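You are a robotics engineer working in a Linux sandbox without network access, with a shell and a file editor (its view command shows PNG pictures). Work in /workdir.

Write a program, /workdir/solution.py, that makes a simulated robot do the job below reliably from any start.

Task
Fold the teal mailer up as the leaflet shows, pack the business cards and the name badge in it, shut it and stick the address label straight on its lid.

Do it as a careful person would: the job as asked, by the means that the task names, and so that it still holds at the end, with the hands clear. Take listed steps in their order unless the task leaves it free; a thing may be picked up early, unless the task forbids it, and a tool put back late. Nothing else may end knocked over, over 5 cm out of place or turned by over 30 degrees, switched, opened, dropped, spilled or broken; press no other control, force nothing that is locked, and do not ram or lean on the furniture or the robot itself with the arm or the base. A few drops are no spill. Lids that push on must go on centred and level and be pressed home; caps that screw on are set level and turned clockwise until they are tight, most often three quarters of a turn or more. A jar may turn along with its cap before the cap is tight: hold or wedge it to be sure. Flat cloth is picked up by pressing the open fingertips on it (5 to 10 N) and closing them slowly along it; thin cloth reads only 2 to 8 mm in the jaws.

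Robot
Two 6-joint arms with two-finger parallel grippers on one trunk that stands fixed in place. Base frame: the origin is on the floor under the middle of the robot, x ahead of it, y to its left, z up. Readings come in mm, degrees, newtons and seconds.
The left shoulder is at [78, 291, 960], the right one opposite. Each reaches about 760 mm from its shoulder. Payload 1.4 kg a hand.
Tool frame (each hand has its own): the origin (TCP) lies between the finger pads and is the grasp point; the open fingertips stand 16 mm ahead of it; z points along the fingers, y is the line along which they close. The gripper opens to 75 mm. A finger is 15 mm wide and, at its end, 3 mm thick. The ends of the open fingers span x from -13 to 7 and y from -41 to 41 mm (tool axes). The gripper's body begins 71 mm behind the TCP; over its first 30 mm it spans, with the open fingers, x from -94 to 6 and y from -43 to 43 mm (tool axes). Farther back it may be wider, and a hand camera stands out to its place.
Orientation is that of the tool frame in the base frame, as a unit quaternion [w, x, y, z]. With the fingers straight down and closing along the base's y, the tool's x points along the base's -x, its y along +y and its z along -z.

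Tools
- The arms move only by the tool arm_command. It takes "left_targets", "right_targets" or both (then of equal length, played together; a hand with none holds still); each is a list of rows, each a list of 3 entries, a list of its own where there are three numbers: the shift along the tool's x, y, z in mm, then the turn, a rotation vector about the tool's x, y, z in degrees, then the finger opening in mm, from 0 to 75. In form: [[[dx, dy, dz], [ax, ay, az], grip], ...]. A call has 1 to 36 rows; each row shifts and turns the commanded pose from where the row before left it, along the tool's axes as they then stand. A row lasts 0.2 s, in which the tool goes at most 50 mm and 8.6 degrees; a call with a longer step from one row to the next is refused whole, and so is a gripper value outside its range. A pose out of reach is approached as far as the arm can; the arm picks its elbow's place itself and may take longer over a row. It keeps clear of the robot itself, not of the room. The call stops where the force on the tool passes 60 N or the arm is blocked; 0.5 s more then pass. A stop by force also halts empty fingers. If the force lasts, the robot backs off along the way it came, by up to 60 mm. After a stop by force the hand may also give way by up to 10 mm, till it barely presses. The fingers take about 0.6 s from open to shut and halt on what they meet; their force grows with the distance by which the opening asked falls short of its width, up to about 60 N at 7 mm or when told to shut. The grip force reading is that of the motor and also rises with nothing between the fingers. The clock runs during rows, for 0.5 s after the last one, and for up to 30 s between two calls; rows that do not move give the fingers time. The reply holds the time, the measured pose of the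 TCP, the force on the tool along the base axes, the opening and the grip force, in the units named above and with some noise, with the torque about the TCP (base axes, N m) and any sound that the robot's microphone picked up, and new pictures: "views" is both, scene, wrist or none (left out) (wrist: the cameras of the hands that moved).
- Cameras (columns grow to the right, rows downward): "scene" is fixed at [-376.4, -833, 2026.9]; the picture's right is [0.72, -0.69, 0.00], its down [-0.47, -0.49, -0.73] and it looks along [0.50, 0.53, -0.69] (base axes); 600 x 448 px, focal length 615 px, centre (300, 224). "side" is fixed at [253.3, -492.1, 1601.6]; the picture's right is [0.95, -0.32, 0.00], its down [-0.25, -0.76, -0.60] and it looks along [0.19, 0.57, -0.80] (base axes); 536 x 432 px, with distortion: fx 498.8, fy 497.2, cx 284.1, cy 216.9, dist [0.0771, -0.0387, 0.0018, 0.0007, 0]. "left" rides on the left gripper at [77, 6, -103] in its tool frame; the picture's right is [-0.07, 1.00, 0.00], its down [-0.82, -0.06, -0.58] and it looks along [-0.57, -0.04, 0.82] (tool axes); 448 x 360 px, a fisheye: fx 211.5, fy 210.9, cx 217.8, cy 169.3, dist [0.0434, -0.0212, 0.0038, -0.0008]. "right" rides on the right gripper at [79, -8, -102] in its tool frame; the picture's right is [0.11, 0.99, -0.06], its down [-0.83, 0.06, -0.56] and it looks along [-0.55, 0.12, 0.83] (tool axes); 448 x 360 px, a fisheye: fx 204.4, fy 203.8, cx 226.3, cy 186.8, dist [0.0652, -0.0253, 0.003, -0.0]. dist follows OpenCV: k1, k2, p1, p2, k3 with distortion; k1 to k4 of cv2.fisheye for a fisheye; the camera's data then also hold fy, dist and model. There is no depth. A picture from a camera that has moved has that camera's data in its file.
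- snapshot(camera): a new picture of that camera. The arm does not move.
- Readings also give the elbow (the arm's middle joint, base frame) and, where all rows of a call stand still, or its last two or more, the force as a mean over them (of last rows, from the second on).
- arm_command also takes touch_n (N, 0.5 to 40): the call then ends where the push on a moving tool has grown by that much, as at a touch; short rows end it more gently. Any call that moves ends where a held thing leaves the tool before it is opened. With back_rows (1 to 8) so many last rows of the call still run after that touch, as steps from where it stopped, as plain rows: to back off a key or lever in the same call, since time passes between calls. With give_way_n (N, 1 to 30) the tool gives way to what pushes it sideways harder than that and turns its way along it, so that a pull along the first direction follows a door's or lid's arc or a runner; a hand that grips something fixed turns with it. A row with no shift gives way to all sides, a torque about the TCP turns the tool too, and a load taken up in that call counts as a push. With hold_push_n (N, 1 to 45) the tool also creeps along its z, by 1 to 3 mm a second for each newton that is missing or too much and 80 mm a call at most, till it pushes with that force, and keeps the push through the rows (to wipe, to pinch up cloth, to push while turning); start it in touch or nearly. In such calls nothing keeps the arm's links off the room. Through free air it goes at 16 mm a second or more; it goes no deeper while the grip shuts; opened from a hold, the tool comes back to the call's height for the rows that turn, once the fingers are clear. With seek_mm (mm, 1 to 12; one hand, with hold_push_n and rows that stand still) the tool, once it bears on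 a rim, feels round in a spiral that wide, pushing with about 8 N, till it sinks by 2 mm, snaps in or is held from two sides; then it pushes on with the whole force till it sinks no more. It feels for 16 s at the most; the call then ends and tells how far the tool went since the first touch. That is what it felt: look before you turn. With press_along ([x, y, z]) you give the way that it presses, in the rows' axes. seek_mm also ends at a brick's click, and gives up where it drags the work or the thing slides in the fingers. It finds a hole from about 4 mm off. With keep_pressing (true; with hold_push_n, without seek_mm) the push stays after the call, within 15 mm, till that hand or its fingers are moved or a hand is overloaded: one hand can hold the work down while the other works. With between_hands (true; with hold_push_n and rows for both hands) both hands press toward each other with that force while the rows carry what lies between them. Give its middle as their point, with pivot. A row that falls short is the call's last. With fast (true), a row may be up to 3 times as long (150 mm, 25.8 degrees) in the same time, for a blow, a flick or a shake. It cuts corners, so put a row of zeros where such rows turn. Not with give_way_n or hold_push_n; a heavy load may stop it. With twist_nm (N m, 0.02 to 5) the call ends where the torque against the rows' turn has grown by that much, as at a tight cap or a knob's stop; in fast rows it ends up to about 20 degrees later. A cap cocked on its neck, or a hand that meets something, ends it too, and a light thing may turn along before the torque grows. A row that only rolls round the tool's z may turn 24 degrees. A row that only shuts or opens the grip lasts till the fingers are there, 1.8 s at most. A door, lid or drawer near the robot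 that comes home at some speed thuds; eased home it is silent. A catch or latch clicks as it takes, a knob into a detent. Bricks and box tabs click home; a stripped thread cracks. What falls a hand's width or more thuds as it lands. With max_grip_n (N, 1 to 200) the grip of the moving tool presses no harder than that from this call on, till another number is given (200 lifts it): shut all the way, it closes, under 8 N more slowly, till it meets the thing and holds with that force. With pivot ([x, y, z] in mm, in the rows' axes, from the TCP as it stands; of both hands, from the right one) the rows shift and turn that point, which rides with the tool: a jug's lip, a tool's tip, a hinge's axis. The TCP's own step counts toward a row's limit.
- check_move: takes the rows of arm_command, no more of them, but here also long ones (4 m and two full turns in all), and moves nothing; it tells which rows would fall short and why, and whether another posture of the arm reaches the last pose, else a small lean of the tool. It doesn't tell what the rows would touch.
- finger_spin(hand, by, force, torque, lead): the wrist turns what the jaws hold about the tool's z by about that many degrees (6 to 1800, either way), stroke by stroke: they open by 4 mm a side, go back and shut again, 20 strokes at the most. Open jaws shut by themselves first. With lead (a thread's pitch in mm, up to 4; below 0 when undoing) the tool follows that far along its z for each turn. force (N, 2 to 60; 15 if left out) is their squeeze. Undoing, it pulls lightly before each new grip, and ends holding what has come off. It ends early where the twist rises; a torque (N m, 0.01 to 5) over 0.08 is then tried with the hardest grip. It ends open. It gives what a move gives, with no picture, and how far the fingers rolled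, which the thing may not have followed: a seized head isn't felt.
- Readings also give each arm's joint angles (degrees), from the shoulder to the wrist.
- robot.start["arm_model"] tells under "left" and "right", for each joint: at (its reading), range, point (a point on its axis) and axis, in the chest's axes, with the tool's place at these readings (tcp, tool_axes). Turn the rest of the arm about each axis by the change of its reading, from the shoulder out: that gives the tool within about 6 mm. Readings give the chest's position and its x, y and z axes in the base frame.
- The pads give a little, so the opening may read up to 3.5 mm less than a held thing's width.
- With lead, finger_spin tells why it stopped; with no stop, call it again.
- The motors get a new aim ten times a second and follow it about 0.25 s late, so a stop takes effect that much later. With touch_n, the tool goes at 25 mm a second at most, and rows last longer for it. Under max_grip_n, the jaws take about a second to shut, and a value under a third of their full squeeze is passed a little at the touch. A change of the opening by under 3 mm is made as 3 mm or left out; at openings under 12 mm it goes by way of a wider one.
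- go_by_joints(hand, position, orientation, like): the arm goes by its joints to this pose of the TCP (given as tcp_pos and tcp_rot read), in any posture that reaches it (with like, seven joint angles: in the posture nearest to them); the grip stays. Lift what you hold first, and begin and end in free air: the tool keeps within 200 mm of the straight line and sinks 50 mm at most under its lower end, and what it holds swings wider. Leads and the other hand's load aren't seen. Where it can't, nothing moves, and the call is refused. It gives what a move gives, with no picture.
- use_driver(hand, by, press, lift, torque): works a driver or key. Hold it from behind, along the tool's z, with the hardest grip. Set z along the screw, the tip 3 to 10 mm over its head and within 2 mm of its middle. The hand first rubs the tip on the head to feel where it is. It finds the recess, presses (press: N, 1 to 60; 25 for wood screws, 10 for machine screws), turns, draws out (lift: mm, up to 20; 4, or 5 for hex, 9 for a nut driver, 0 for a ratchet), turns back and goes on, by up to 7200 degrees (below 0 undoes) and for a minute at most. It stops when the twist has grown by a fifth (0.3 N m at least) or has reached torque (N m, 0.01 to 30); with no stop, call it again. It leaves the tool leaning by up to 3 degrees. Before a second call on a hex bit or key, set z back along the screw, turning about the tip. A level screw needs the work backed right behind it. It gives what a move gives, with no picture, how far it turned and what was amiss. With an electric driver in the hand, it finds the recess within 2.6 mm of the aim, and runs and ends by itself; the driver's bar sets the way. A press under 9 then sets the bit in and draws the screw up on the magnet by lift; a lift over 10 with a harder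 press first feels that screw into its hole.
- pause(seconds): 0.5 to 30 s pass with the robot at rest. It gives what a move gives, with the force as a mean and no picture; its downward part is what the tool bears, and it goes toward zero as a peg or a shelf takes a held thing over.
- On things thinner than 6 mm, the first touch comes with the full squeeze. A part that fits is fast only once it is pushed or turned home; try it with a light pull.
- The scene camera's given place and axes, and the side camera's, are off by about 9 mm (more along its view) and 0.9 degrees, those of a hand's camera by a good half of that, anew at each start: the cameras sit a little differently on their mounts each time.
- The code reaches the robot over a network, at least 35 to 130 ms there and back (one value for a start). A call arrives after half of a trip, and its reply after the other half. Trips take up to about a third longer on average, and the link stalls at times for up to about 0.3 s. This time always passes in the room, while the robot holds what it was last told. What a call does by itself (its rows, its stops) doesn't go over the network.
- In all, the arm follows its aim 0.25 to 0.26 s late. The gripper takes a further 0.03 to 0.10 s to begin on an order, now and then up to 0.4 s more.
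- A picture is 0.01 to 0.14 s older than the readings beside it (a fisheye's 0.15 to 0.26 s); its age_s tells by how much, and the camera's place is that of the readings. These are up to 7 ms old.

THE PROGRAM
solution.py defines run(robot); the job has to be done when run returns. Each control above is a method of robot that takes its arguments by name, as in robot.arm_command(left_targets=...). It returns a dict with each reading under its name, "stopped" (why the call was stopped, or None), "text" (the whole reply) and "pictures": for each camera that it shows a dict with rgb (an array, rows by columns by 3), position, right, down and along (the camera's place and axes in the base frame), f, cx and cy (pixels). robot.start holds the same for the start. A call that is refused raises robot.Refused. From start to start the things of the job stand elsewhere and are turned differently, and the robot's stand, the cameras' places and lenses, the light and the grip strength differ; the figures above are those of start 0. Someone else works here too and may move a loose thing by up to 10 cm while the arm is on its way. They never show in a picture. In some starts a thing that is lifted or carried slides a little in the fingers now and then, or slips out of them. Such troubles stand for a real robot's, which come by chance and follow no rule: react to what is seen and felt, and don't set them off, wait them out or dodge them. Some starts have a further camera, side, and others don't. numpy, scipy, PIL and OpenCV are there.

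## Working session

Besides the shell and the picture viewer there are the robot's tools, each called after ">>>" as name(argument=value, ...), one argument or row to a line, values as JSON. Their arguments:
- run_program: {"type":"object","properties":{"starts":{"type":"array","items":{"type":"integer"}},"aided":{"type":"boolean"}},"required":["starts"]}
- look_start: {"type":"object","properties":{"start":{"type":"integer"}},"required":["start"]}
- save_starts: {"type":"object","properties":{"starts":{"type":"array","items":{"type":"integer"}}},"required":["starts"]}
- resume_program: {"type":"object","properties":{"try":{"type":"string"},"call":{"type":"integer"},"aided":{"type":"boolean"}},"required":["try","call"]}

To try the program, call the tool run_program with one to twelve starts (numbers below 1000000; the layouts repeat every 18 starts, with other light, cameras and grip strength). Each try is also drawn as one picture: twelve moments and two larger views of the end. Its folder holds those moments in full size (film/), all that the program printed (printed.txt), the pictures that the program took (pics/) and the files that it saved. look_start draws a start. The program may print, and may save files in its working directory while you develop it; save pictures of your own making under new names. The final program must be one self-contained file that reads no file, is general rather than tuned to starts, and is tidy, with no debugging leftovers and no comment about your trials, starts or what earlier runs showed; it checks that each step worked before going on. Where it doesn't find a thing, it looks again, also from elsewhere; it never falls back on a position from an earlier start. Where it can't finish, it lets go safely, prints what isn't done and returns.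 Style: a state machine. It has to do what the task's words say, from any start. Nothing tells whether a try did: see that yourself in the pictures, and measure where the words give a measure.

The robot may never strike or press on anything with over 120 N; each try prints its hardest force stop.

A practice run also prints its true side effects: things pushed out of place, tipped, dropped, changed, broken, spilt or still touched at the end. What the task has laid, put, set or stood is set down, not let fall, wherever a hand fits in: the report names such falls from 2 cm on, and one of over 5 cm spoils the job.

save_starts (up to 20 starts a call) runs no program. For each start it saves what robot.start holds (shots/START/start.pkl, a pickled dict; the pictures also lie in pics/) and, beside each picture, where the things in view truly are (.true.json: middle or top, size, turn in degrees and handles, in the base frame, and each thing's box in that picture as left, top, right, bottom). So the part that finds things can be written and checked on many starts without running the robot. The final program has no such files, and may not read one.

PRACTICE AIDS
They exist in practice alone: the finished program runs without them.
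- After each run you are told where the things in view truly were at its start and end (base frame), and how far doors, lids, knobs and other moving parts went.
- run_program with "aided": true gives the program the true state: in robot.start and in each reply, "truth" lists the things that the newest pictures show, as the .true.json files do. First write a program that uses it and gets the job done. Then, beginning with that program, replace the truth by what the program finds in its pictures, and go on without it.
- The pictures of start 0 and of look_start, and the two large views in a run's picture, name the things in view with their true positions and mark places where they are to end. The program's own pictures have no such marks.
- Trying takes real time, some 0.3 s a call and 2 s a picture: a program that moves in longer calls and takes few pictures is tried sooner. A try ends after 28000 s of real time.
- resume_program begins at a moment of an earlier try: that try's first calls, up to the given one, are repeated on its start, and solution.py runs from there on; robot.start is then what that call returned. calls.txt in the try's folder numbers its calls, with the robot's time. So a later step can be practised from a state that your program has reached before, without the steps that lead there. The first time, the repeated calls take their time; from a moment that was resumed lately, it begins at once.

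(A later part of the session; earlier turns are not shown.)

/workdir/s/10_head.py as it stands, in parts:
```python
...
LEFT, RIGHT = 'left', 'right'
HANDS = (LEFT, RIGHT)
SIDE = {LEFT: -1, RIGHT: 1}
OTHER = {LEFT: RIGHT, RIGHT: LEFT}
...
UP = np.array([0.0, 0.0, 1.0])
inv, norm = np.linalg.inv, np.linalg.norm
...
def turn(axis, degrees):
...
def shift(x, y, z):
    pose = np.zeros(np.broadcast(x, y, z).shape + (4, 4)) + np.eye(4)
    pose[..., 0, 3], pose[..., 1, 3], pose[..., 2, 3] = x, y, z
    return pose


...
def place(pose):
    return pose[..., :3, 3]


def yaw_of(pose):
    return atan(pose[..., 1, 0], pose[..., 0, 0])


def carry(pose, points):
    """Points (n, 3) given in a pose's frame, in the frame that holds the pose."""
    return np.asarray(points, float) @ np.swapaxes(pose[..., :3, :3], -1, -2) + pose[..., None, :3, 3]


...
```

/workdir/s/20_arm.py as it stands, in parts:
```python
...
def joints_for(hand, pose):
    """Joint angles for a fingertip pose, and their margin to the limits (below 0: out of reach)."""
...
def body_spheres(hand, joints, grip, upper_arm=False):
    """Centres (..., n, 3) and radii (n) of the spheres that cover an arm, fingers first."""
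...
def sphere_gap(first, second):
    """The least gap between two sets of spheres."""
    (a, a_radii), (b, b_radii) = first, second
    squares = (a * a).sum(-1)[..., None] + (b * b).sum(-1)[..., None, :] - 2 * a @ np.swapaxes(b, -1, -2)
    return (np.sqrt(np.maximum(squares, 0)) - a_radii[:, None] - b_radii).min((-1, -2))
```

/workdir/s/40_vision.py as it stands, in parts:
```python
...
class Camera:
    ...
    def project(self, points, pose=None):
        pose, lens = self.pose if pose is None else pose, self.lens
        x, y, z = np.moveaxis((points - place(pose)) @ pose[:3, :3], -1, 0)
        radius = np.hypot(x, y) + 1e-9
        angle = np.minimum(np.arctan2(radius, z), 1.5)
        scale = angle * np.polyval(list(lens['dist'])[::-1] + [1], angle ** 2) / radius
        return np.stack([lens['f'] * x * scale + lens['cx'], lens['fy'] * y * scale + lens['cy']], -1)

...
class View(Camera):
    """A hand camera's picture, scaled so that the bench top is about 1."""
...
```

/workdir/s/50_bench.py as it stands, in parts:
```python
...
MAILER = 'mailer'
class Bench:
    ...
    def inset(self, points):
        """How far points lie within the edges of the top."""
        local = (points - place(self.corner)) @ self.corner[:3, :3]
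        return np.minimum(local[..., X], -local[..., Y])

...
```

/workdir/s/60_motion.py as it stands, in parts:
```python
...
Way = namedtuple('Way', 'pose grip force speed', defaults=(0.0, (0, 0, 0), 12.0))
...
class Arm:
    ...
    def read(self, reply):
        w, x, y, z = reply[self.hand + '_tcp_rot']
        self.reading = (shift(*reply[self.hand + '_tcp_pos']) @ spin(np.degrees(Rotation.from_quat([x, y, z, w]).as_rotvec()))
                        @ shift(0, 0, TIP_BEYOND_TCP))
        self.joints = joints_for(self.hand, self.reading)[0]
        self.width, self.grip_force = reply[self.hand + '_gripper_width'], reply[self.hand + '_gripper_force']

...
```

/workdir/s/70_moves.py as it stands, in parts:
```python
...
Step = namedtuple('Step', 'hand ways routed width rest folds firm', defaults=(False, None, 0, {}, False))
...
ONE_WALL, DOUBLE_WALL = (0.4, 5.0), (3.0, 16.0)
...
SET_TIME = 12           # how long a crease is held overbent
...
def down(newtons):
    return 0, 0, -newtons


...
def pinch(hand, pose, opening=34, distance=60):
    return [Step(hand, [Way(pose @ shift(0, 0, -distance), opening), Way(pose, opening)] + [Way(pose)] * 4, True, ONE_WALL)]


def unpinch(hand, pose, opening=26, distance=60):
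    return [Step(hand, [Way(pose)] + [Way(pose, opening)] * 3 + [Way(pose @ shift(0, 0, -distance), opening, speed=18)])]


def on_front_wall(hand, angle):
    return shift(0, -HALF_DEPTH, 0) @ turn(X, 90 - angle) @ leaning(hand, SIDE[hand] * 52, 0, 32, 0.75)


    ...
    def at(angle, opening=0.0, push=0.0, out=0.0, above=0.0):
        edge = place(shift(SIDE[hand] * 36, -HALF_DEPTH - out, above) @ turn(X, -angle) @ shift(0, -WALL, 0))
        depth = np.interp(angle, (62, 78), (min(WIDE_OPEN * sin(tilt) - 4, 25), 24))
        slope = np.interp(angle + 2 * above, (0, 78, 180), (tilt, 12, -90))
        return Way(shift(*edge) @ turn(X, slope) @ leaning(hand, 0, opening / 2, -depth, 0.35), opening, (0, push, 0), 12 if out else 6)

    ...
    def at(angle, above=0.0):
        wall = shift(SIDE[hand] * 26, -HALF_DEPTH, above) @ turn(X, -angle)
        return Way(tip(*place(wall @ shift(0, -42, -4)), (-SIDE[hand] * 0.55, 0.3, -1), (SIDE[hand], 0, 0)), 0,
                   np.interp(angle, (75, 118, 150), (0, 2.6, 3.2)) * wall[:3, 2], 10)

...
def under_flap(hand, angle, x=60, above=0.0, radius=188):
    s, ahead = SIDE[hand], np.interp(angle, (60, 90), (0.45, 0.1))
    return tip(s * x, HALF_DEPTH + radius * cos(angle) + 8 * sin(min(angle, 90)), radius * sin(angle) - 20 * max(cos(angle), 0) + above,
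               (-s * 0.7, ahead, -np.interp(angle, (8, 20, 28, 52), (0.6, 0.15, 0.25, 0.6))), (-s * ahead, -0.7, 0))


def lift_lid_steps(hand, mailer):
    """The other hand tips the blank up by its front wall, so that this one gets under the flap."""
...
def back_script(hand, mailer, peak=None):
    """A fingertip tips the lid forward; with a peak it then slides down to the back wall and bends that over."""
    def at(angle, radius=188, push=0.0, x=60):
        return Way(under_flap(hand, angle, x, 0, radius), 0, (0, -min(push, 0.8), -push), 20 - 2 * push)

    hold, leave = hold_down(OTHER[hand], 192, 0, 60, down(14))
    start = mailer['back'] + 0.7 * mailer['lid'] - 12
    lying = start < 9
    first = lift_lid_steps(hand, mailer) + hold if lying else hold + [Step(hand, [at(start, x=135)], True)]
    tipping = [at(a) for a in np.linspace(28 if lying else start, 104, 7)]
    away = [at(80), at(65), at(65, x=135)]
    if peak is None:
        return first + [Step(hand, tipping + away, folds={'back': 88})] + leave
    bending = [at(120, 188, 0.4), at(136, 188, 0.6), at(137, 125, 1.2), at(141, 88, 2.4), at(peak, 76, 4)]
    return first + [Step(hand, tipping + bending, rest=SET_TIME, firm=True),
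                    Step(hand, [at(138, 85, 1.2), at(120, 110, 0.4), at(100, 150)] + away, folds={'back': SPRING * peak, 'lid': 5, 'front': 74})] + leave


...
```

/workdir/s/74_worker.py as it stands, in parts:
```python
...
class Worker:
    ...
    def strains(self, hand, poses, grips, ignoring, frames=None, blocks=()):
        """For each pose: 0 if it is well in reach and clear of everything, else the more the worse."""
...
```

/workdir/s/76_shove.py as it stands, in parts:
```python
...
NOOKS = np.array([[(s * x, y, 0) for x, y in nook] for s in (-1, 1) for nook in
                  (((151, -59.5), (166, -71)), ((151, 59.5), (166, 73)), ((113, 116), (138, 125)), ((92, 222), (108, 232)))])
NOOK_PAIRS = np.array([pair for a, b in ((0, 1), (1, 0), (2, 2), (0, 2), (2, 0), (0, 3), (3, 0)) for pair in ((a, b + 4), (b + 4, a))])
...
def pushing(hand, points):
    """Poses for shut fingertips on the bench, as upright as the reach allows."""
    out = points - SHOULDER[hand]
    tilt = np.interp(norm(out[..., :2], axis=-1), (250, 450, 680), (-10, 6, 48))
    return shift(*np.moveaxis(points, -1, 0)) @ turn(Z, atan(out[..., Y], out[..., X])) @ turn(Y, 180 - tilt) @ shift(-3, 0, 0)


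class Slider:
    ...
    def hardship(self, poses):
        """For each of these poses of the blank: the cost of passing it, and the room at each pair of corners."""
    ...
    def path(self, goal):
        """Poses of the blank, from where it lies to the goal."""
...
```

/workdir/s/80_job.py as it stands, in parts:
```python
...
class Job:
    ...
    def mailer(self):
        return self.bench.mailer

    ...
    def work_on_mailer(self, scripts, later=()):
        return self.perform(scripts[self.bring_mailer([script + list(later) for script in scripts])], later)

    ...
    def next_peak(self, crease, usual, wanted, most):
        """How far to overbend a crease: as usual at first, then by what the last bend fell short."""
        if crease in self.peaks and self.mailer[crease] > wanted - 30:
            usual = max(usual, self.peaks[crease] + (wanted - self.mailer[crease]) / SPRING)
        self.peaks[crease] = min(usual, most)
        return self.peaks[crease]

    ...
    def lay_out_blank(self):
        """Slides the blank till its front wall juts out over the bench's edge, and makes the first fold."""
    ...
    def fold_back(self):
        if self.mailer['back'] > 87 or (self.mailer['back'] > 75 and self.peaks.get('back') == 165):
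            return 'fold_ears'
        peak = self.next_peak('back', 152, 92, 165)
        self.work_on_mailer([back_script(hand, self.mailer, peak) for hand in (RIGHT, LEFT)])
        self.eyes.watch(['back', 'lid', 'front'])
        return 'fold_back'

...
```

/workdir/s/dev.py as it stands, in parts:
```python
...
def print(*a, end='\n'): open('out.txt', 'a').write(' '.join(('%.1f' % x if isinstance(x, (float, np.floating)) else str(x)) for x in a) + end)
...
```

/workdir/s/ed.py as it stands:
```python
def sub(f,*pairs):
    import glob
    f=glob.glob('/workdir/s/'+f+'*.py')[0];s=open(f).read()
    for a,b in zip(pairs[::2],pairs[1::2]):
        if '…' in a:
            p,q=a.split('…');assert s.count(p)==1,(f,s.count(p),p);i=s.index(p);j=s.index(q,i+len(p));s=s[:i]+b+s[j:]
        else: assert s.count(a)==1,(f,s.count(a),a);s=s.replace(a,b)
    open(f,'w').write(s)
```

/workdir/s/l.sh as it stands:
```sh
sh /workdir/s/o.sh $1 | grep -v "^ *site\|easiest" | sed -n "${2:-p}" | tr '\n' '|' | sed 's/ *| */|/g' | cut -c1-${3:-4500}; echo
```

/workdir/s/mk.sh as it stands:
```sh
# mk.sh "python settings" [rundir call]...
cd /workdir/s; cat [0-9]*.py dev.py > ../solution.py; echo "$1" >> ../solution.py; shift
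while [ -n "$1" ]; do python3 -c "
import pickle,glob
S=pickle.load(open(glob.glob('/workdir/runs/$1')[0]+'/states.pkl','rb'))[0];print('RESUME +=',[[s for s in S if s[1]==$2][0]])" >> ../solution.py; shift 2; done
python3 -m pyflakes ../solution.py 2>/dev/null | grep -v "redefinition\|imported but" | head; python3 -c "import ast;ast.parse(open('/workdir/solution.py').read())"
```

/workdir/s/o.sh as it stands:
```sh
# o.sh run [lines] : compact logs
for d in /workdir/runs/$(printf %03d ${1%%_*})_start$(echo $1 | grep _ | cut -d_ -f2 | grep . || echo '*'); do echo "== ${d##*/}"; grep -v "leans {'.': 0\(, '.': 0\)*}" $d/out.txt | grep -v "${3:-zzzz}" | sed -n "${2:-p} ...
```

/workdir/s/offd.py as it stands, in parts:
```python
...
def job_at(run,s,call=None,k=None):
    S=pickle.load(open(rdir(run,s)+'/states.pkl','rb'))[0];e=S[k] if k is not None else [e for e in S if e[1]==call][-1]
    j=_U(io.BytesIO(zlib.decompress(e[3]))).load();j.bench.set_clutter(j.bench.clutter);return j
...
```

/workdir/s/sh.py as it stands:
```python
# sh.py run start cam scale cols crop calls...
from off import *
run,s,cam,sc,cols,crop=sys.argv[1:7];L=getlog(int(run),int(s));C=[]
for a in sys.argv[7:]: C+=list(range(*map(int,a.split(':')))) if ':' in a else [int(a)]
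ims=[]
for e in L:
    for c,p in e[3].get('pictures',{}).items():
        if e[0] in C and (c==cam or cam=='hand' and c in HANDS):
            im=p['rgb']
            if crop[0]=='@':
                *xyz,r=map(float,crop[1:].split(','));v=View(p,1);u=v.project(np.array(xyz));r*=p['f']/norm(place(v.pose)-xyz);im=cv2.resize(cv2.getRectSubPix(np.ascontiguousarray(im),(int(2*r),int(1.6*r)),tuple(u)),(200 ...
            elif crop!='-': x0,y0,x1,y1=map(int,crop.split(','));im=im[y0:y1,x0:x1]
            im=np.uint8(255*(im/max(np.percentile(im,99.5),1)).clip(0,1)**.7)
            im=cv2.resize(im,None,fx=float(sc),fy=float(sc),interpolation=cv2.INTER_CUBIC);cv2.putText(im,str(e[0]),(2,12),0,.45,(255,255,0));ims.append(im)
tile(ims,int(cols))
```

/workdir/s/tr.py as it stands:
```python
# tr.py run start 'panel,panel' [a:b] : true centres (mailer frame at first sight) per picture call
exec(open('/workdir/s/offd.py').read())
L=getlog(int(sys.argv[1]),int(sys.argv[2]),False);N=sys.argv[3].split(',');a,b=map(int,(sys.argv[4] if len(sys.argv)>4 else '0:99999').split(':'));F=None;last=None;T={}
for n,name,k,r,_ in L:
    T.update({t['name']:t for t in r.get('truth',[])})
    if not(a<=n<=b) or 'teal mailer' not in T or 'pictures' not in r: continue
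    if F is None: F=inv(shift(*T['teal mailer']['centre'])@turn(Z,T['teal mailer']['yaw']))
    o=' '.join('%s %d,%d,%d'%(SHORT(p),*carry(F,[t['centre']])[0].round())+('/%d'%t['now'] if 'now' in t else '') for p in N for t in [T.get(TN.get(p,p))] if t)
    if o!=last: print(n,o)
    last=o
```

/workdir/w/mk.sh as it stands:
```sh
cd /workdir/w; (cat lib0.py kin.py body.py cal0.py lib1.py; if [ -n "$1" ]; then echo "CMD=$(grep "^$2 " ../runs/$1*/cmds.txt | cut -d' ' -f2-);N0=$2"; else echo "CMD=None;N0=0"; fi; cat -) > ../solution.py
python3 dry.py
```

View /workdir/w/a.png

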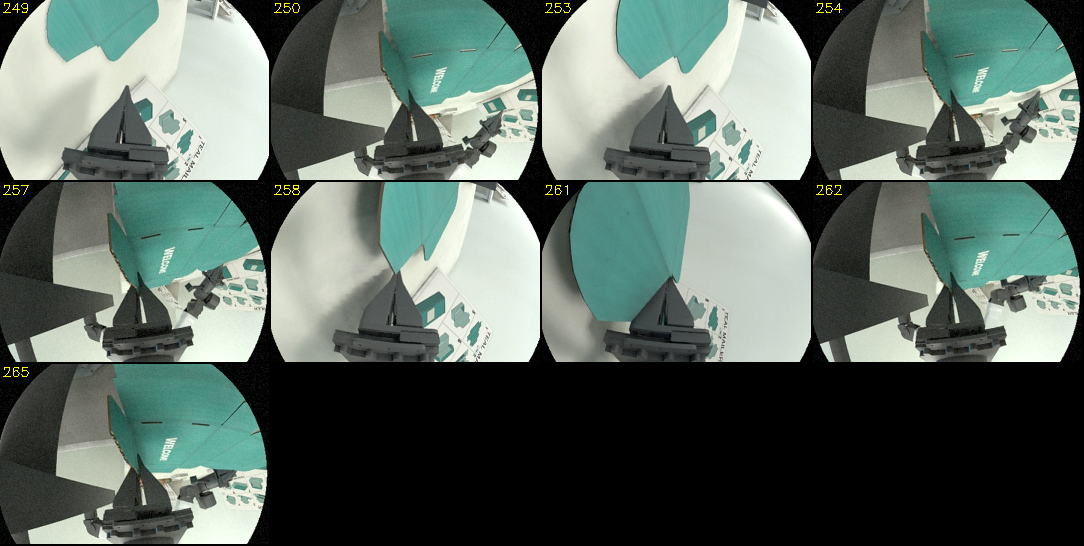

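```bash
cd /workdir/s && python3 tr.py 84 16 'floor,lid,flap,right wing,left wing' 243:281; grep -n -B1 -A22 "^FINGER_SPHERES" 20_arm.py | cut -c1-200; python3 -c "
exec(open('offd.py').read())
for a,x in ((8,122),(8,90),(8,60),(14,60),(20,60),(28,60)):
    P=under_flap(RIGHT,a,x);print(a,x,place(P),'cam',place(P@shift(78,0,-118)),'z',P[:3,2],'x',P[:3,0])
"; python3 sh.py 84 16 scene 2 4 @560,-60,770,150 252 256 260 264
```

```text
243 fl 0,0,0 LID 1,167,0/0 lw -113,169,0/1
245 fl 0,0,0 LID 0,167,0/0 fl 1,247,0/0 rw 114,168,0/0 lw -113,169,0/1
255 fl -1,-3,29 LID 1,164,19/0 fl 3,243,14/0 rw 115,164,33/0 lw -113,169,0/1
258 fl -2,-3,29 LID 1,164,19/0 fl 3,243,14/0 rw 115,164,33/0 lw -113,169,0/1
259 fl -5,-11,29 LID -4,156,39/3 fl -3,234,49/2 rw 109,156,43/-25 lw -113,169,0/1
263 fl -5,-9,8 LID -4,154,39/3 fl -4,231,60/1 rw 110,156,36/-10 lw -113,169,0/1
267 fl -13,-8,8 LID -7,155,40/2 fl -5,232,60/1 rw 106,153,37/-9 lw -113,169,0/1
271 fl -13,-10,8 LID -8,153,39/2 fl -6,231,58/1 rw 106,152,36/-9 lw -123,159,40/1
272 fl -13,-10,8 LID -8,153,39/2 fl -6,231,58/1 rw 105,152,36/-9 lw -123,159,40/1
273 fl -15,-13,23 LID -8,153,33/2 fl -6,232,42/1 rw 105,149,48/-9 lw -120,161,15/1
277 fl -13,-14,0 LID -8,153,33/2 fl -6,232,42/1 rw 105,149,48/-9 lw -120,161,15/1
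16-# The robot's shape, as spheres (x, y, z, radius) in the frames of its links, and as blocks.
17:FINGER_SPHERES = np.array([(2, 1, -4, 4), (-2, 2, -13, 7), (-16, 3, -25, 8), (-1, 3, -26, 8),
18-                           (-28, 6, -38, 10), (-4, 6, -41, 10), (-42, 12, -54, 14),
19-                           (-8, 13, -61, 15), (-62, 14, -66, 13), (-83, 14, -70, 13)], float)
20-HAND_SPHERES = np.array([(-44, 0, z, 30) for z in (-116, -150, -185)]
21-                        + [(x, y, -89, 15) for x in (-80, -43, -6) for y in (-36, 0, 36)]
22-                        + [(-78, 0, -111, 16), (5, 0, -138, 9), (40, 0, -138, 9), (86, 0, -136, 20)], float)
23-LINK_SPHERES = {3: np.array([(-45, 0, 66, 42), (-65, 0, 66, 42), (0, 0, 0, 48), (-50, 0, 20, 36)], float),
24-                2: np.array([(0, 0, z, 42) for z in (0, 50, 100, 150, 200)], float)}
25-UPPER_ARM_SPHERES = np.array([(0, 0, z, 48) for z in (-30, 20, 80, 140, 200)], float)
26-TRUNK_BLOCKS = ((shift(25, 0, 868), (145, 445, 30)), (shift(0, 0, 600), (70, 70, 260)),
27-                (shift(-60, 0, 1300), (45, 45, 420)))
28-
29-# An arm's errors: joint zeros, base shift, base tilt, sag, play, and its camera's mount.
30-ZEROS, BASE, TILT, SAG, PLAY, MOUNT = (slice(a, b) for a, b in itertools.pairwise((0, 6, 9, 11, 15, 17, 23)))
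31-ERROR_MEAN = np.r_[np.zeros(9), 0, -0.9, 0.02, 0.02, 0.3, 0.3, 0.13, 0.1, np.zeros(6)]
32-ERROR_SPREAD = np.r_[0.5, 0.5, 0.5, 1.5, 1.5, 3, 5, 3, 2.5, 0.35, 0.45, 0.02, 0.03, 0.08, 0.12, 0.1, 0.07,
33-                     3, 3, 5.5, 0.35, 0.35, 0.35]
34-
35-
36-def link_frames(hand, joints):
37-    """Frames of the six links and, last, of the fingertips: (..., 7, 4, 4)."""
38-    q, s = np.moveaxis(np.asarray(joints, float), -1, 0), SIDE[hand]
39-    steps = (shift(*SHOULDER[hand]) @ turn(Z, s * q[0]), shift(LINKS[0], 0, 0) @ turn(Y, q[1]),
8 122 [122.  242.3   6.4] cam [160.3 124.9  75.4] z [-0.7  0.4 -0.6] x [-0.5 -0.8  0. ]
8 90 [ 90.  242.3   6.4] cam [128.3 124.9  75.4] z [-0.7  0.4 -0.6] x [-0.5 -0.8  0. ]
8 60 [ 60.  242.3   6.4] cam [ 98.3 124.9  75.4] z [-0.7  0.4 -0.6] x [-0.5 -0.8  0. ]
14 60 [ 60.  239.4  26.1] cam [108.3 115.6  74.6] z [-0.8  0.5 -0.4] x [-0.5 -0.8  0. ]
20 60 [ 60.  234.4  45.5] cam [115.5 106.   66.4] z [-0.8  0.5 -0.2] x [-0.5 -0.8  0. ]
28 60 [ 60.  224.7  70.6] cam [112.9  98.  104.6] z [-0.8  0.5 -0.3] x [-0.5 -0.8  0. ]Traceback (most recent call last):
  File "/workdir/s/sh.py", line 11, in <module>
    *xyz,r=map(float,crop[1:].split(','));v=View(p,1);u=v.project(np.array(xyz));r*=p['f']/norm(place(v.pose)-xyz);im=cv2.resize(cv2.getRectSubPix(np.ascontiguousarray(im),(int(2*r),int(1.6*r)),tuple(u)),(200,160),interpolation=cv2.INTER_CUBIC)
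                                            ~~~~^^^^^
  File "<string>", line 429, in __init__
  File "<string>", line 407, in __init__
KeyError: 'fy'
```

View /workdir/w/a.png

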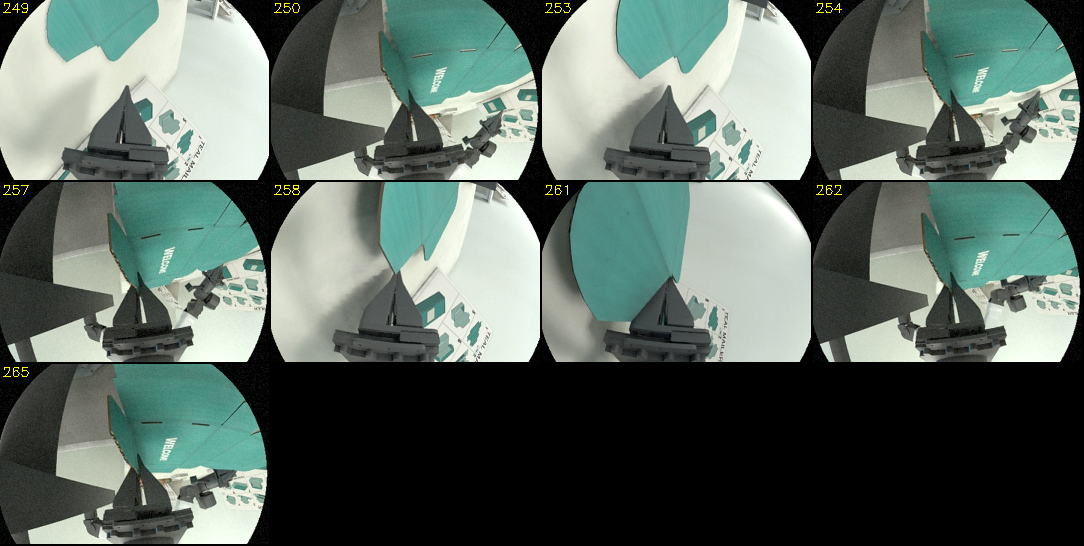

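```bash
cd /workdir/s && cat > /tmp/e.py <<'E'
from ed import sub
sub('70','''def lift_lid_steps(hand, mailer):…def back_script(''','''def lift_lid_script(hand, mailer):
    """The other hand tips the blank up by its front wall, so that this one gets under the flap and raises the lid."""
    other, s = OTHER[hand], SIDE[hand]
    wall = on_front_wall(other, mailer['front'])
    tipped = shift(-s * 220, 0, 3) @ turn(Y, -s * 8.5) @ shift(s * 220, 0, 0) @ wall
    return (pinch(other, wall)
            + [Step(hand, [Way(under_flap(hand, 8, 122, 70)), Way(under_flap(hand, 8, 122, -3))], True),
               Step(other, [Way(tipped, speed=9)], width=ONE_WALL),
               Step(hand, [Way(under_flap(hand, 8, 60, -3)), Way(under_flap(hand, 12, 54), speed=9)]),
               Step(other, [Way(wall, speed=9), Way(wall, force=down(10))]),
               Step(hand, [Way(under_flap(hand, a, 54), speed=16) for a in (20, 28, 40, 52, 70, 90, 110)], rest=SET_TIME / 2),
               Step(hand, [Way(under_flap(hand, a), speed=20) for a in (85, 60, 38)] + [Way(under_flap(hand, 38, 135))], folds={'back': 46})]
            + unpinch(other, wall))


''','''    lying = start < 9…    away =''','''    tipping = [at(start, x=135)] + [at(a) for a in np.linspace(start, 104, 7)]
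''','''return first + [Step(hand, tipping + away, folds''','''return hold + [Step(hand, tipping + away, True, folds''',
'''    return first + [Step(hand, tipping + bending, rest=SET_TIME, firm=True),
                    Step''','''    return hold + [Step(hand, tipping + bending, True, rest=SET_TIME, firm=True),
                   Step''')
sub('80','''        peak = self.next_peak('back', 152, 92, 165)
        self.work_on_mailer([back_script(hand, self.mailer, peak) for hand in (RIGHT, LEFT)])
''','''        if self.mailer['back'] < 28:
            self.work_on_mailer([lift_lid_script(hand, self.mailer) for hand in (RIGHT, LEFT)])
        else:
            peak = self.next_peak('back', 152, 92, 165)
            self.work_on_mailer([back_script(hand, self.mailer, peak) for hand in (RIGHT, LEFT)])
''')
s=open('sh.py').read().replace("v=View(p,1);u=v.project(np.array(xyz));r*=p['f']/norm(place(v.pose)-xyz)","q=np.array([p['right'],p['down'],p['along']])@(np.array(xyz)-p['position']);u=Camera(p).project(np.array(xyz)) if c in HANDS else q[:2]/q[2]*p['f']+[p['cx'],p['cy']];r*=p['f']/norm(q)");open('sh.py','w').write(s)
E
PYTHONPATH=. python3 /tmp/e.py; sh l.sh 83_13 '12,20p' 500; cat > /tmp/v.py <<'E'
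exec(open('offd.py').read())
LOG=print
for s in (0,13):
    j=job_at(83,s,k=-1);S=j.slider;j.shaken=False
    def slide(path):
        print('path',[(*np.int32(place(p)[:2]).tolist(),int(yaw_of(p))) for p in path[:4]],len(path));h,r=S.hardship(path[:4]);print(h,r.max(1),r.argmax(1))
        for k in np.argsort(-r[:3].min(0))[:4]:
            pair=NOOK_PAIRS[k]
            tracks = {hand: pushing(hand, np.vstack([carry(path[0], NOOKS[nook, 1:]), carry(path[:3], NOOKS[nook, :1])[:, 0]]) - UP) for hand, nook in zip(HANDS, pair)}
            rooms = [sphere_gap(*(body_spheres(hand, joints_for(hand, tracks[hand])[0], 0, True) for hand in HANDS)) - 25]
            for hand, poses in tracks.items(): rooms += [20 - j.worker.strains(hand, shift(0, 0, 5) @ poses, 0, (MAILER,)), j.bench.inset(place(poses)) - 10]
            print(pair,np.int32(r[:3,k]),[np.int32(x).tolist() for x in rooms],[np.int32(place(t[1])[:2]).tolist() for t in tracks.values()])
    print({n:np.int32(place(t.pose)).tolist() for n,t in j.bench.things.items()})
    S.slide=slide;j.make_room=lambda *a:0;j.eyes.watch=lambda *a:0;j.lay_out_blank()
E
python3 /tmp/v.py
```

```text
 aside name badge [ 620 -305 767.6] 2.8 50.3|T 491,35,753/-153|T 492,35,753/-153|#214 t387 lay_out_blank|aside name badge [ 485 -380 767.6] -3.2 50.8|lay_out_blank: the blank offers the fingertips no hold|#227 t416 lay_out_blank|T 491,35,753/-153|lay_out_blank: the blank offers the fingertips no hold|

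{'label feeder': [431, 368, 826], 'address label': [387, 372, 826], 'business cards': [545, -260, 768], 'name badge': [380, -620, 766]}
site 0 [403.8   0.  752. ] -89.75 6.279235830734644 
path [(444, 26, 14), (438, 13, 2), (431, 5, -9), (424, 1, -19)] 11
[16.3  4.1  1.1  1. ] [-36.8 -16.6  21.5  14.9] [ 1 12 12 12]
[3 4] [-56 -16  21] [[145, 122, 158, 187], [20, 20, 20, 20], [-37, -19, 18, 57], [20, 20, 20, 20], [302, 285, 271, 251]] [[301, 216], [607, 8]]
[6 2] [-58 -42 -48] [[10, -3, -21, -38], [20, 20, 20, 20], [227, 205, 227, 242], [20, 20, 20, 20], [-41, -14, 0, 18]] [[526, 166], [306, 111]]
[2 4] [-58 -42 -22] [[43, 19, 53, 86], [20, 20, 20, 20], [-40, -14, 1, 19], [20, 20, 20, 20], [302, 285, 271, 251]] [[307, 107], [607, 8]]
[2 6] [-58 -42 -24] [[-78, -88, -77, -44], [20, 20, 20, 20], [-40, -14, 1, 19], [20, 20, 20, 20], [225, 203, 226, 241]] [[307, 107], [525, 168]]
{'business cards': [620, -410, 769], 'label feeder': [500, 253, 827], 'address label': [456, 259, 827], 'name badge': [485, -380, 767]}
site 4 [ 348.1 -102.   752.7] -87.75 17.406466747733468 
path [(490, 34, -153), (472, 15, -149), (452, -4, -145), (430, -26, -138)] 9
[16.   5.2  1.   1. ] [17.4  2.5 -3.4 13.9] [ 0 13  0  0]
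[0 5] [17  0 -3] [[135, 101, 112, 120], [-32, -23, -4, 9], [247, 263, 275, 286], [20, 20, 20, 20], [110, 118, 107, 98]] [[601, 154], [384, -84]]
[0 6] [17  0 -3] [[173, 133, 138, 140], [-32, -23, -4, 9], [247, 263, 275, 286], [20, 20, 20, 20], [157, 176, 168, 160]] [[601, 154], [443, -118]]
[0 7] [17  0 -3] [[255, 217, 217, 218], [-32, -23, -4, 9], [247, 263, 275, 286], [20, 20, 20, 20], [229, 240, 236, 235]] [[601, 154], [510, -204]]
[4 3] [-5  2 -6] [[50, 42, 31, 15], [20, 20, 20, 20], [50, 69, 51, 32], [-5, 20, 20, 20], [425, 406, 398, 390]] [[330, 18], [674, -121]]
```

```bash
cd /workdir && ls; ls runs | tr '\n' ' ' | sed 's/_start/_/g' | cut -c1-700; grep -il "drag" runs/0[0-3]*/solution.py | head -8; ls w | head -50 | tr '\n' ' '
```

```text
pics
runs
s
shots
solution.py
start0
w
002_12 003_12 003_5 003_9 004_12 005_12 006_12 007_12 008_12 009_9 010_12 011_12 012_12 012_5 012_9 013_12 014_12 015_12 016_12 017_12 018_12 019_12 020_12 021_12 022_12 023_12 024_12 025_12 026_12 027_12 028_12 029_12 030_12 031_12 032_12 033_12 034_12 035_12 036_12 037_12 038_12 039_12 040_12 041_12 042_12 043_12 044_0 044_13 044_15 044_17 044_2 044_3 044_4 044_8 044_9 046_4 046_9 047_4 048_4 049_4 050_9 051_4 052_4 053_4 054_4 055_4 056_4 057_4 058_4 059_4 060_4 061_4 062_4 063_12 063_16 063_5 064_5 065_10 065_13 065_16 065_5 066_10 066_13 066_16 066_5 067_5 068_5 069_5 070_10 070_13 070_16 070_5 071_5 072_16 073_16 074_10 074_13 074_16 074_5 075_16 076_5 077_5 078_5 079_5 080_5 081_5 082
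a.png b.png body.py c.png cal0.py cases dry.py e.txt fit0.pkl fit0.py geo.py kin.py lib0.py lib1.py ls.py m.py map.py mk.sh pre.txt pre2.txt steps.txt t1.py t10.py t11.py t12.py t13.py t2.py t3.py t4.py t5.py t6.py t7.py t8.py t9.py v.sh 
```

```bash
cd /workdir && grep -i "drag\|nook\|notch\|shove" runs/0[0-4]*/solution.py w/*.py w/*.txt -l | tr '\n' ' ' | cut -c1-400; grep -n -i -A12 "def drag\|def slide\|def shove" w/*.py w/*.txt | cut -c1-200 | head -40; for r in 003_start5 003_start9 004_start12; do echo $r; head -c 500 runs/$r/printed.txt; done
```

```text
runs/044_start0/solution.py runs/044_start13/solution.py runs/044_start15/solution.py runs/044_start17/solution.py runs/044_start2/solution.py runs/044_start3/solution.py runs/044_start4/solution.py runs/044_start8/solution.py runs/044_start9/solution.py runs/046_start4/solution.py runs/046_start9/solution.py runs/047_start4/solution.py runs/048_start4/solution.py runs/049_start4/solution.py 
003_start5
left cmd [ 250.  430. 1000.] err [-0.4  1.3  0.4] rot [0.3 0.3 0. ] F [1.0, 1.5, 0.1] w 74.9 [-29.1, -0.6, 0.0, 100.7, 80.1, 90.4, -29.0] None
right cmd [ 250. -430. 1000.] err [-2.2 -0.5 -1.5] rot [-0.3  0.3  0.1] F [-1.4, 1.1, -1.6] w 74.9 [-29.0, -1.1, 0.0, 101.6, 79.6, 90.5, -29.1] None
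left cmd [447.7 155.1 812.7] err [-1.1  0.5  2.5] rot [-0.2  0.   0.1] F [-3.5, 2.3, 0.4] w 74.9 [24.2, 50.2, 0.0, 71.3, 60.9, 104.7, 20.8] None
left cmd [447.7 155.1 812.7] err [0.2 0.1 2.7] rot [-0.3 -0.1 -003_start9
left cmd [ 250.  430. 1000.] err [-2.8 -0.3 -0.1] rot [ 0.5  0.2 -0.1] F [-1.1, -1.1, -0.7] w 75.1 [-29.0, -1.4, 0.0, 101.5, 79.9, 90.4, -29.1] None
right cmd [ 250. -430. 1000.] err [ 1.7 -1.  -0.9] rot [-0.2 -0.2  0.1] F [0.9, -0.6, 0.1] w 75.1 [-29.0, -0.7, 0.0, 100.9, 79.6, 90.1, -29.1] None
left cmd [447.7 221.1 801.7] err [ 0.6 -0.3  1.5] rot [-0.3 -0.3 -0. ] F [-3.4, 1.2, 0.0] w 75.1 [15.4, 47.0, 0.0, 80.0, 55.0, 104.7, 20.9] None
left cmd [447.7 221.1 801.7] err [ 0.8 -0.2  1.6] rot [-0.004_start12
#1  r tip[ 298.6 -252.8  929.5] e[-1.4 -2.8 -0.5] F[ 1.9 -0.4  0.8] w0.0 
#2  r tip[438.4 -80.1 777.5] e[ 0.2 -2.2 -0.5] F[ 1.6 -0.2  0.2] w0.0 
#3  r tip[439.  -78.5 768.3] e[ 0.8 -0.6  2.3] F[ 0.3 -0.7 -0.9] w0.0 
#4  r tip[438.3 -78.3 764.1] e[ 0.1 -0.4  2.1] F[ 0.7 -0.1  0.1] w0.0 
#5  r tip[439.1 -77.7 761.8] e[0.9 0.2 3.8] F[-0.5 -1.3  3.1] w0.0 
#6  r tip[441.5 -78.1 761.7] e[ 3.4 -0.2  7.7] F[-2.7 -2.2  5.5] w0.0 
#7  r tip[442.3 -76.  761.5] e[ 4.1  1.9 11.5] F[-1.8 -1.5  2.4] w0.0 
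#8 
```

```bash
cd /workdir && for r in 004 005 006; do echo "== $r"; tail -16 runs/${r}_start12/solution.py | cut -c1-210; sed -n '8,24p' runs/${r}_start12/printed.txt | cut -c1-110 | sed 's/  */ /g'; done | head -75
```

```text
== 004
def run(robot):
    b=X(robot,12);P,MR=b.box()
    p=P(60,10,0);Rr=ori('right',p,35,0,0)
    b.go(right=([300,-250,930],ori('right',[300,-250],10),0));b.go(right=(P(60,10,20),Rr,0))
    for z in(8,4,0,-4,-8,-12): b.go(right=(P(60,10,z),Rr,0),v=2)
    # left: flat of the finger against the front wall's edge
    Rl=MR@frame([.35,0,-1],y=[0,1,0])
    b.go(left=(P(-70,-125,40),Rl,0),views='both')
    for z in(6,2,-2,-5): b.go(left=(P(-70,-125,z),Rl,0),v=4)
    b.go(left=(P(-70,-115,-4),Rl,0),v=2,views='wrist')
    b.go(left=(P(-70,-107,-4),Rl,0),v=2,views='wrist')
    for a in(5,12,20,30):
        a=np.radians(a);b.go(left=(P(-70,-55-52*np.cos(a),52*np.sin(a)-2),Rl,0),v=2,views='both')
    for y,z in((-85,25),(-70,35),(-58,40)): b.go(left=(P(-70,y,z),Rl,0),v=4,views='both')
    b.go(left=(P(-70,-125,40),Rl,0),v=6,views='both')
    robot.pause(seconds=20);b.snap('left')
#8 r tip[444.2 -74.5 761.8] e[ 6. 3.4 15.8] F[-2.6 -2. 7.5] w0.0 
#9 l tip[292.9 37.4 800.5] e[ 0.6 -2.5 2.5] F[ 0.3 -0.3 0.8] w0.0 
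 M [428.0, -16.0, 758.0] -85.0 0 bw=-0 fw=0 lfe=0 low=0 lwt=-0 rbe=0 rfe=0 riw=-0 rlw=0 row=0 rwt=-0
#10 l tip[293.1 39.3 765.2] e[ 0.7 -0.5 1.2] F[-0.6 -1.1 0.4] w0.0 
#11 l tip[293.3 38.9 761.1] e[ 1. -1. 1.1] F[ 0. -0.1 1. ] w0.0 
#12 l tip[292.5 38.3 757.3] e[ 0.2 -1.5 1.3] F[-1.3 1.6 0.9] w0.0 
#13 l tip[293.2 39. 756.5] e[ 0.8 -0.8 3.5] F[-0.4 1.6 6.1] w0.0 
#14 l tip[294.3 39.7 756.4] e[-8. -1. 2.4] F[-2.1 0.4 2.7] w0.0 
 M [428.0, -16.0, 758.0] -85.0 0 bw=-0 fw=0 lfe=0 low=0 lwt=0 rbe=0 rfe=0 riw=-0 rlw=0 row=0 rwt=-0
#15 l tip[303.8 42.3 756. ] e[-6.5 0.8 2. ] F[-1.9 0.8 3.5] w0.0 
 M [428.0, -16.0, 758.0] -85.0 0 bw=-0 fw=0 lfe=0 liw=-0 low=0 lwt=0 rbe=0 rfe=0 riw=-0 row=0 rwt=-0
#16 l tip[305.3 42.1 757.3] e[-5.2 0.7 -3.2] F[-0.4 -0.1 -0.5] w0.0 
 M [428.0, -16.0, 758.0] -85.0 0 bw=0 fw=0 lfe=0 liw=-0 low=0 lwt=-0 rbe=0 rfe=0 riw=-0 row=0 rwt=-0
#17 l tip[308.3 40.5 763.2] e[-3.2 -1. -3.6] F[-0.2 0.6 -0.3] w0.0 
 M [428.0, -16.0, 758.0] -85.0 0 bw=-0 fw=0 lfe=0 liw=-0 low=0 lwt=-0 rbe=0 rfe=0 riw=-0 row=0 rwt=-0
#18 l tip[309.7 41.3 770.3] e[-3.7 -0.4 -3.5] F[-0.6 0.1 -0.5] w0.0 
 M [428.0, -16.0, 758.0] -85.0 0 bw=-0 fw=0 lfe=0 liw=-0 low=0 lwt=-0 rbe=0 rfe=0 riw=-0 row=0 rwt=-0
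== 005
        m=s.T['teal mailer'];c=np.array(m['centre']);R=rz(np.radians(m['yaw']));return (lambda x,y,z:c+R@[x,y,z]),R
def run(robot):
    b=X(robot,12);P,MR=b.box()
    p=P(60,10,0);Rr=ori('right',p,35,0,0)
    b.go(right=([300,-250,930],ori('right',[300,-250],10),0));b.go(right=(P(60,10,20),Rr,0))
    b.go(right=[(P(60,10,3),Rr,0),(None,None,0,(0,0,-12))],v=4)
    Rl=MR@frame([.35,0,-1],y=[0,1,0])
    b.go(left=(P(-70,-120,40),Rl,0),views='both');P,MR=b.box()
    b.go(left=[(P(-70,-120,-1),Rl,0),(None,None,0,(0,0,-3))],v=4)
    b.go(left=[(P(-70,-115,-1),Rl,0,MR@(0,6,-2))],v=2,views='wrist')
    for a in(5,12,20,30):
        a=np.radians(a);b.go(left=(P(-70,-58-58*np.cos(a),58*np.sin(a)-2),Rl,0,MR@(0,5*np.cos(a),1-5*np.sin(a))),v=2,views='wrist')
    for y,z in((-85,25),(-70,35),(-58,40)): b.go(left=(P(-70,y,z),Rl,0),v=4,views='wrist')
    b.go(left=(P(-70,-125,40),Rl,0),v=6,views='wrist')
    robot.pause(seconds=20);b.snap('left')
    pickle.dump(b.log,open('log.pkl','wb'))
 M [432.0, -18.0, 758.0] -90.0 0 bw=0 fw=0 lfe=0 liw=-0 low=0 lwt=-0 rbe=0 rfe=0 riw=0 row=0 rwt=0
#7 l tip[332.4 31.4 767. ] e[30.8 -9.3 6. ] F[-1.4 0.5 0.7] w0.0 
 M [432.0, -18.0, 758.0] -90.0 0 bw=0 fw=0 lfe=0 liw=-0 low=0 lwt=-0 rbe=0 rfe=0 riw=0 row=0 rwt=0
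#8 l tip[335.2 33.7 772.5] e[32.6 -7. 4.5] F[ 0.1 -1. -1.3] w0.0 
 M [432.0, -18.0, 758.0] -90.0 0 bw=0 fw=0 lfe=0 liw=-0 low=0 lwt=-0 rbe=0 rfe=0 riw=0 row=0 rwt=0
#9 l tip[335.3 35.6 780.5] e[30.5 -5.3 4.6] F[ 0.8 -0.8 -0.5] w0.0 
 M [432.0, -18.0, 758.0] -90.0 0 bw=0 fw=0 lfe=0 liw=-0 low=0 lwt=-0 rbe=0 rfe=0 riw=-0 row=0 rwt=0
#10 l tip[335.7 39.3 785.3] e[26.6 -2. 0.3] F[-0.4 -0.4 -1.1] w0.0 
 M [432.0, -18.0, 758.0] -90.0 0 bw=0 fw=0 lfe=0 liw=-0 low=0 lwt=-0 rbe=0 rfe=0 riw=-0 row=0 rwt=0
#11 l tip[333.9 42.8 784.5] e[ 1.7 -0.6 1.5] F[ 1.1 -1.9 -1.3] w0.0 
 M [432.0, -18.0, 758.0] -90.0 0 bw=0 fw=0 lfe=0 liw=-0 low=0 lwt=-0 rbe=0 rfe=0 riw=-0 row=0 rwt=0
#12 l tip[347.7 44.4 794.1] e[ 0.5 -0.2 1.1] F[-0.7 0. -0.1] w0.0 
 M [432.0, -18.0, 758.0] -90.0 0 bw=0 fw=0 lfe=0 liw=-0 low=0 lwt=-0 rbe=0 rfe=0 riw=-0 row=0 rwt=-0
#13 l tip[360. 44.8 798.7] e[ 0.8 -0.9 0.7] F[-1.3 -0.4 -1. ] w0.0 
 M [432.0, -18.0, 758.0] -90.0 0 bw=0 fw=0 lfe=0 liw=-0 low=0 lwt=-0 rbe=0 rfe=0 riw=-0 row=0 rwt=-0
#14 l tip[292.9 39.3 795.3] e[ 0.5 -0.5 -2.7] F[ 3.2 -1. -0.3] w0.0 
 M [432.0, -18.0, 758.0] -90.0 0 bw=0 fw=0 lfe=0 low=0 lwt=-0 rbe=0 rfe=0 riw=-0 rlw=0 row=0 rwt=-0
== 006
    p=P(60,10,0);Rr=ori('right',p,30,0,0)
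    b.go(right=([300,-250,930],ori('right',[300,-250],10),75));b.go(right=(P(50,10,20),Rr,75))
    b.go(right=[(P(50,10,3),Rr,75),(None,None,75,(0,0,-15))],v=4)
    Rl=MR@frame([.35,-.12,-1],y=[0,1,-.12])
    b.go(left=(P(-40,-120,40),Rl,0),views='both');P,MR=b.box()
    b.go(left=[(P(-40,-120,-1),Rl,0),(None,None,0,(0,0,-2))],v=4)
```

```bash
cd /workdir && tail -22 runs/003_start12/solution.py | cut -c1-190; for s in 12 5 9; do grep -v "^right\|^left" runs/003_start$s/printed.txt | cut -c1-70 | head -8 | tr '\n' '|'; echo; done; sed -n '8,22p' runs/003_start9/printed.txt | cut -c1-90
```

```text
    park={'left':([250,430,1000],D,75),'right':([250,-430,1000],D,75)}
    b.go(**park,views='both'); first=[robot.start,b.last,b.snap('side')]
    for h,s in(('left',1),('right',-1)):
        n=0
        while n<45:
            p=np.array([rng.uniform(330,560),c[1]+rng.uniform(-130,130),c[2]+rng.uniform(40,170)])
            a=np.arctan2(p[1]-300*s,p[0]-60)
            R=rz(a)@ry(np.radians(rng.uniform(115,185)))@rx(np.radians(rng.uniform(-40,40)))@rz(np.radians(rng.uniform(-110,110)))
            q,mg=ik(h,p,R)
            if mg<6: continue
            ok=True; rv=Rot.from_matrix(b.R[h].T@R).as_rotvec()
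            for f in np.linspace(0.1,1,12):
                pi=b.p[h]+f*(p-b.p[h]);Ri=b.R[h]@Rot.from_rotvec(rv*f).as_matrix()
                if ik(h,pi,Ri)[1]<3 or (pi+Ri@[90,0,-110])[2]<c[2]+70: ok=False
            if not ok: continue
            n+=1
            r=b.go(**{h:(p,R,75 if n%2 else 0)},views='none'); 
            r2=b.go(**{h:(p,R,None)},views='wrist'); out.append((h,p,R,r,r2))
        b.go(**{h:([330,200*s,980],D,75)}); b.go(**{h:park[h]})
    print('real',time.time()-t0)
    pickle.dump((first,out),open('log.pkl','wb'))
    print('.'*1800)
real 183.97740149497986|......................................................................|
real 181.81620240211487|......................................................................|
real 175.83080434799194|......................................................................|
left cmd [405.8 179.  822.4] err [ 0.8 -0.1  0.9] rot [-0.1 -0.3  0.1] F [-0.7, 0.5, -0.1]
left cmd [376.8  42.2 880.5] err [-1.5 -0.5 -3.7] rot [ 0.2  0.3 -0. ] F [-0.9, 1.6, -1.4]
left cmd [376.8  42.2 880.5] err [-1.1  0.6 -4.1] rot [0.2 0.3 0.1] F [-0.2, 0.1, -1.2] w 
left cmd [551.2 162.4 853.4] err [1.7 0.5 1.1] rot [-0.4 -0.2 -0.5] F [-1.2, 0.9, 0.1] w 7
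left cmd [551.2 162.4 853.4] err [1.8 0.9 1. ] rot [-0.2 -0.2 -0.4] F [-0.8, 0.1, 0.6] w 7
left cmd [448.7   4.1 864.1] err [1.6 1.1 1. ] rot [ 0.1 -0.1  0.5] F [-3.2, 1.8, -1.1] w 
left cmd [448.7   4.1 864.1] err [1.8 1.3 1.4] rot [ 0.2 -0.3  0.6] F [-0.7, -0.4, -0.3] w
left cmd [466.4  41.6 892.2] err [-0.7 -1.6 -3.6] rot [ 0.1  0.5 -0.4] F [0.4, -0.6, 0.2] 
left cmd [466.4  41.6 892.2] err [-0.5 -1.3 -3.7] rot [ 0.1  0.5 -0.4] F [0.3, -1.3, -0.5]
left cmd [364.  187.1 871.8] err [ 1.  -1.4 -1.2] rot [-0.3  0.3  0.2] F [1.5, -1.7, -0.8]
left cmd [364.  187.1 871.8] err [ 0.7 -1.5 -1.4] rot [-0.3  0.4  0.2] F [0.0, -1.0, 0.1] 
left cmd [374.   -4.8 894.2] err [1.1 0.4 0.6] rot [ 0.1 -0.1 -0.4] F [-3.8, 2.2, 0.2] w 7
left cmd [374.   -4.8 894.2] err [1.9 0.1 0.7] rot [-0.  -0.3 -0.4] F [-1.5, 1.2, -0.1] w 
left cmd [393.  -24.2 866.9] err [-1.6 -0.3 -3. ] rot [ 0.2  0.8 -0.1] F [-2.0, 1.6, 0.1] 
left cmd [393.  -24.2 866.9] err [-1.   0.5 -3.3] rot [ 0.1  0.8 -0.1] F [0.0, -0.7, 0.5] 
```

```bash
cd /workdir/s && sh mk.sh "STOP='fold_front';LIMIT=3
SP=np.array([(x,y,0) for x,y in ((-150,0),(150,0),(-70,-80),(70,-80),(-70,190),(70,190),(0,245),(0,40))],float)
NOOKS=np.stack([SP,SP],1)
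NOOK_PAIRS=np.array([(a,b) for a in range(8) for b in range(8) if norm(SP[a]-SP[b])>200])
Slider.BEARING,Slider.SQUEEZE,Slider.DRAG=4,0,1.1
@hook(Slider,'slide')
def _(old,s,path):
    old(s,path);LOG('plan',brief(s.bench.mailer),len(path))
" 083_start0 205
```

```text
(no output)
```

>>> resume_program(
  try="083_start0",
  call=205,
  aided=true,
)

```text
start 0: the program ran to its end; ended at 474 s after 61 calls; force stops 0; side effects: none; picture: runs/085_start0/film.png
truly, at the start (base frame, mm): teal mailer middle [529.0, 61.0, 751.0], turned 86.0 degrees; business cards middle [401.0, -236.0, 759.0], turned -143.0 degrees; teal mailer inside top [525.0, 62.0, 752.0], turned 86.0 degrees; name badge middle [709.0, -113.0, 758.0], turned -91.0 degrees; address label middle [389.0, 375.0, 825.0], turned -94.0 degrees; teal mailer left lid wing middle [354.0, -42.0, 751.0], turned to 0.0 degrees (shut 90.0, open 0.0); teal mailer tuck flap middle [283.0, 76.0, 751.0], turned to -0.0 degrees (shut 90.0, open 0.0); teal mailer right lid wing middle [368.0, 186.0, 751.0], turned to 0.0 degrees (shut 90.0, open 0.0); teal mailer lid middle [363.0, 72.0, 751.0], turned to -0.0 degrees (shut 90.0, open 0.0); teal mailer left back ear middle [439.0, -56.0, 751.0], turned to 0.0 degrees (shut 90.0, open 0.0); teal mailer right back ear middle [454.0, 189.0, 751.0], turned to 0.0 degrees (shut 90.0, open 0.0); teal mailer back wall middle [445.0, 67.0, 751.0], turned to -0.0 degrees (shut 90.0, open 0.0); teal mailer left outer wall middle [521.0, -68.0, 751.0], turned to -0.0 degrees (shut 90.0, open 0.0); teal mailer left wall top middle [519.0, -100.0, 751.0], turned to 0.0 degrees (shut 90.0, open 0.0); teal mailer left inner wall middle [517.0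, -130.0, 751.0], turned to 0.0 degrees (shut 90.0, open 0.0); label feeder middle [433.0, 372.0, 787.0], turned -94.0 degrees
truly, at the end (base frame, mm): teal mailer middle [406.0, 2.0, 751.0], turned -87.0 degrees; business cards middle [618.0, -274.0, 759.0], turned -177.0 degrees; teal mailer inside top [410.0, 2.0, 752.0], turned -87.0 degrees; name badge middle [381.0, -617.0, 758.0], turned 135.0 degrees; address label middle [389.0, 375.0, 825.0], turned -94.0 degrees; teal mailer right inner wall middle [418.0, -190.0, 751.0], turned to 0.2 degrees (shut 90.0, open 0.0); teal mailer right wall top middle [416.0, -159.0, 751.0], turned to 0.8 degrees (shut 90.0, open 0.0); teal mailer right outer wall middle [414.0, -128.0, 751.0], turned to -0.0 degrees (shut 90.0, open 0.0); teal mailer left back ear middle [481.0, 130.0, 751.0], turned to 0.0 degrees (shut 90.0, open 0.0); teal mailer right back ear middle [496.0, -115.0, 751.0], turned to 0.5 degrees (shut 90.0, open 0.0); teal mailer left wall top middle [397.0, 163.0, 751.0], turned to 0.8 degrees (shut 90.0, open 0.0); teal mailer left outer wall middle [398.0, 132.0, 751.0], turned to -0.0 degrees (shut 90.0, open 0.0); teal mailer left inner wall middle [395.0, 194.0, 751.0], turned to 0.1 degrees (shut 90.0, open 0.0); teal mailer right front ear middle [331.0, -125.0, 751.0], turned to 0.0 degrees (shut 90.0, open 0.0); teal mailer left lid wing middle [567.0, 126.0, 751.0], turned to 0.0 degrees (shut 90.0, open 0.0); teal mailer right lid wing middle [581.0, -102.0, 751.0], turned to 0.9 degrees (shut 90.0, open 0.0)
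truly, parts that move: teal mailer left lid wing turns from 90 (shut) to 0 (open) degrees: 0 at the start, -0.1 to 0 on the way, 0 at the end; teal mailer tuck flap turns from 90 (shut) to 0 (open) degrees: -0 at the start, -0 to 0.1 on the way, 0.1 at the end; teal mailer right lid wing turns from 90 (shut) to 0 (open) degrees: 0 at the start, 0 to 0.9 on the way, 0.9 at the end; teal mailer lid turns from 90 (shut) to 0 (open) degrees: -0 at the start, -0 to -0 on the way, 0 at the end; teal mailer left back ear turns from 90 (shut) to 0 (open) degrees: 0 at the start, 0 to 0 on the way, 0 at the end; teal mailer right back ear turns from 90 (shut) to 0 (open) degrees: 0 at the start, 0 to 0.5 on the way, 0.5 at the end; teal mailer back wall turns from 90 (shut) to 0 (open) degrees: -0 at the start, -0.1 to -0 on the way, -0 at the end; teal mailer left outer wall turns from 90 (shut) to 0 (open) degrees: -0 at the start, -0 to 0.5 on the way, -0 at the end
```

```bash
cd /workdir/s && sh l.sh 85
```

```text
== 085_start0|#205 t370 lay_out_blank|plan 404,0,752/-90 12|T 405,-27,752/-65|#227 t404 lay_out_blank|aside business cards [ 620 -275 768.9] 6.5 43.4|plan 404,0,752/-90 fr=-3 4|T 406,0,752/-84|#254 t454 lay_out_blank|plan 404,0,752/-90 2|T 404,0,752/-87|#266 t474 lay_out_blank|#266 t474 real 108 cpu 9|
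```

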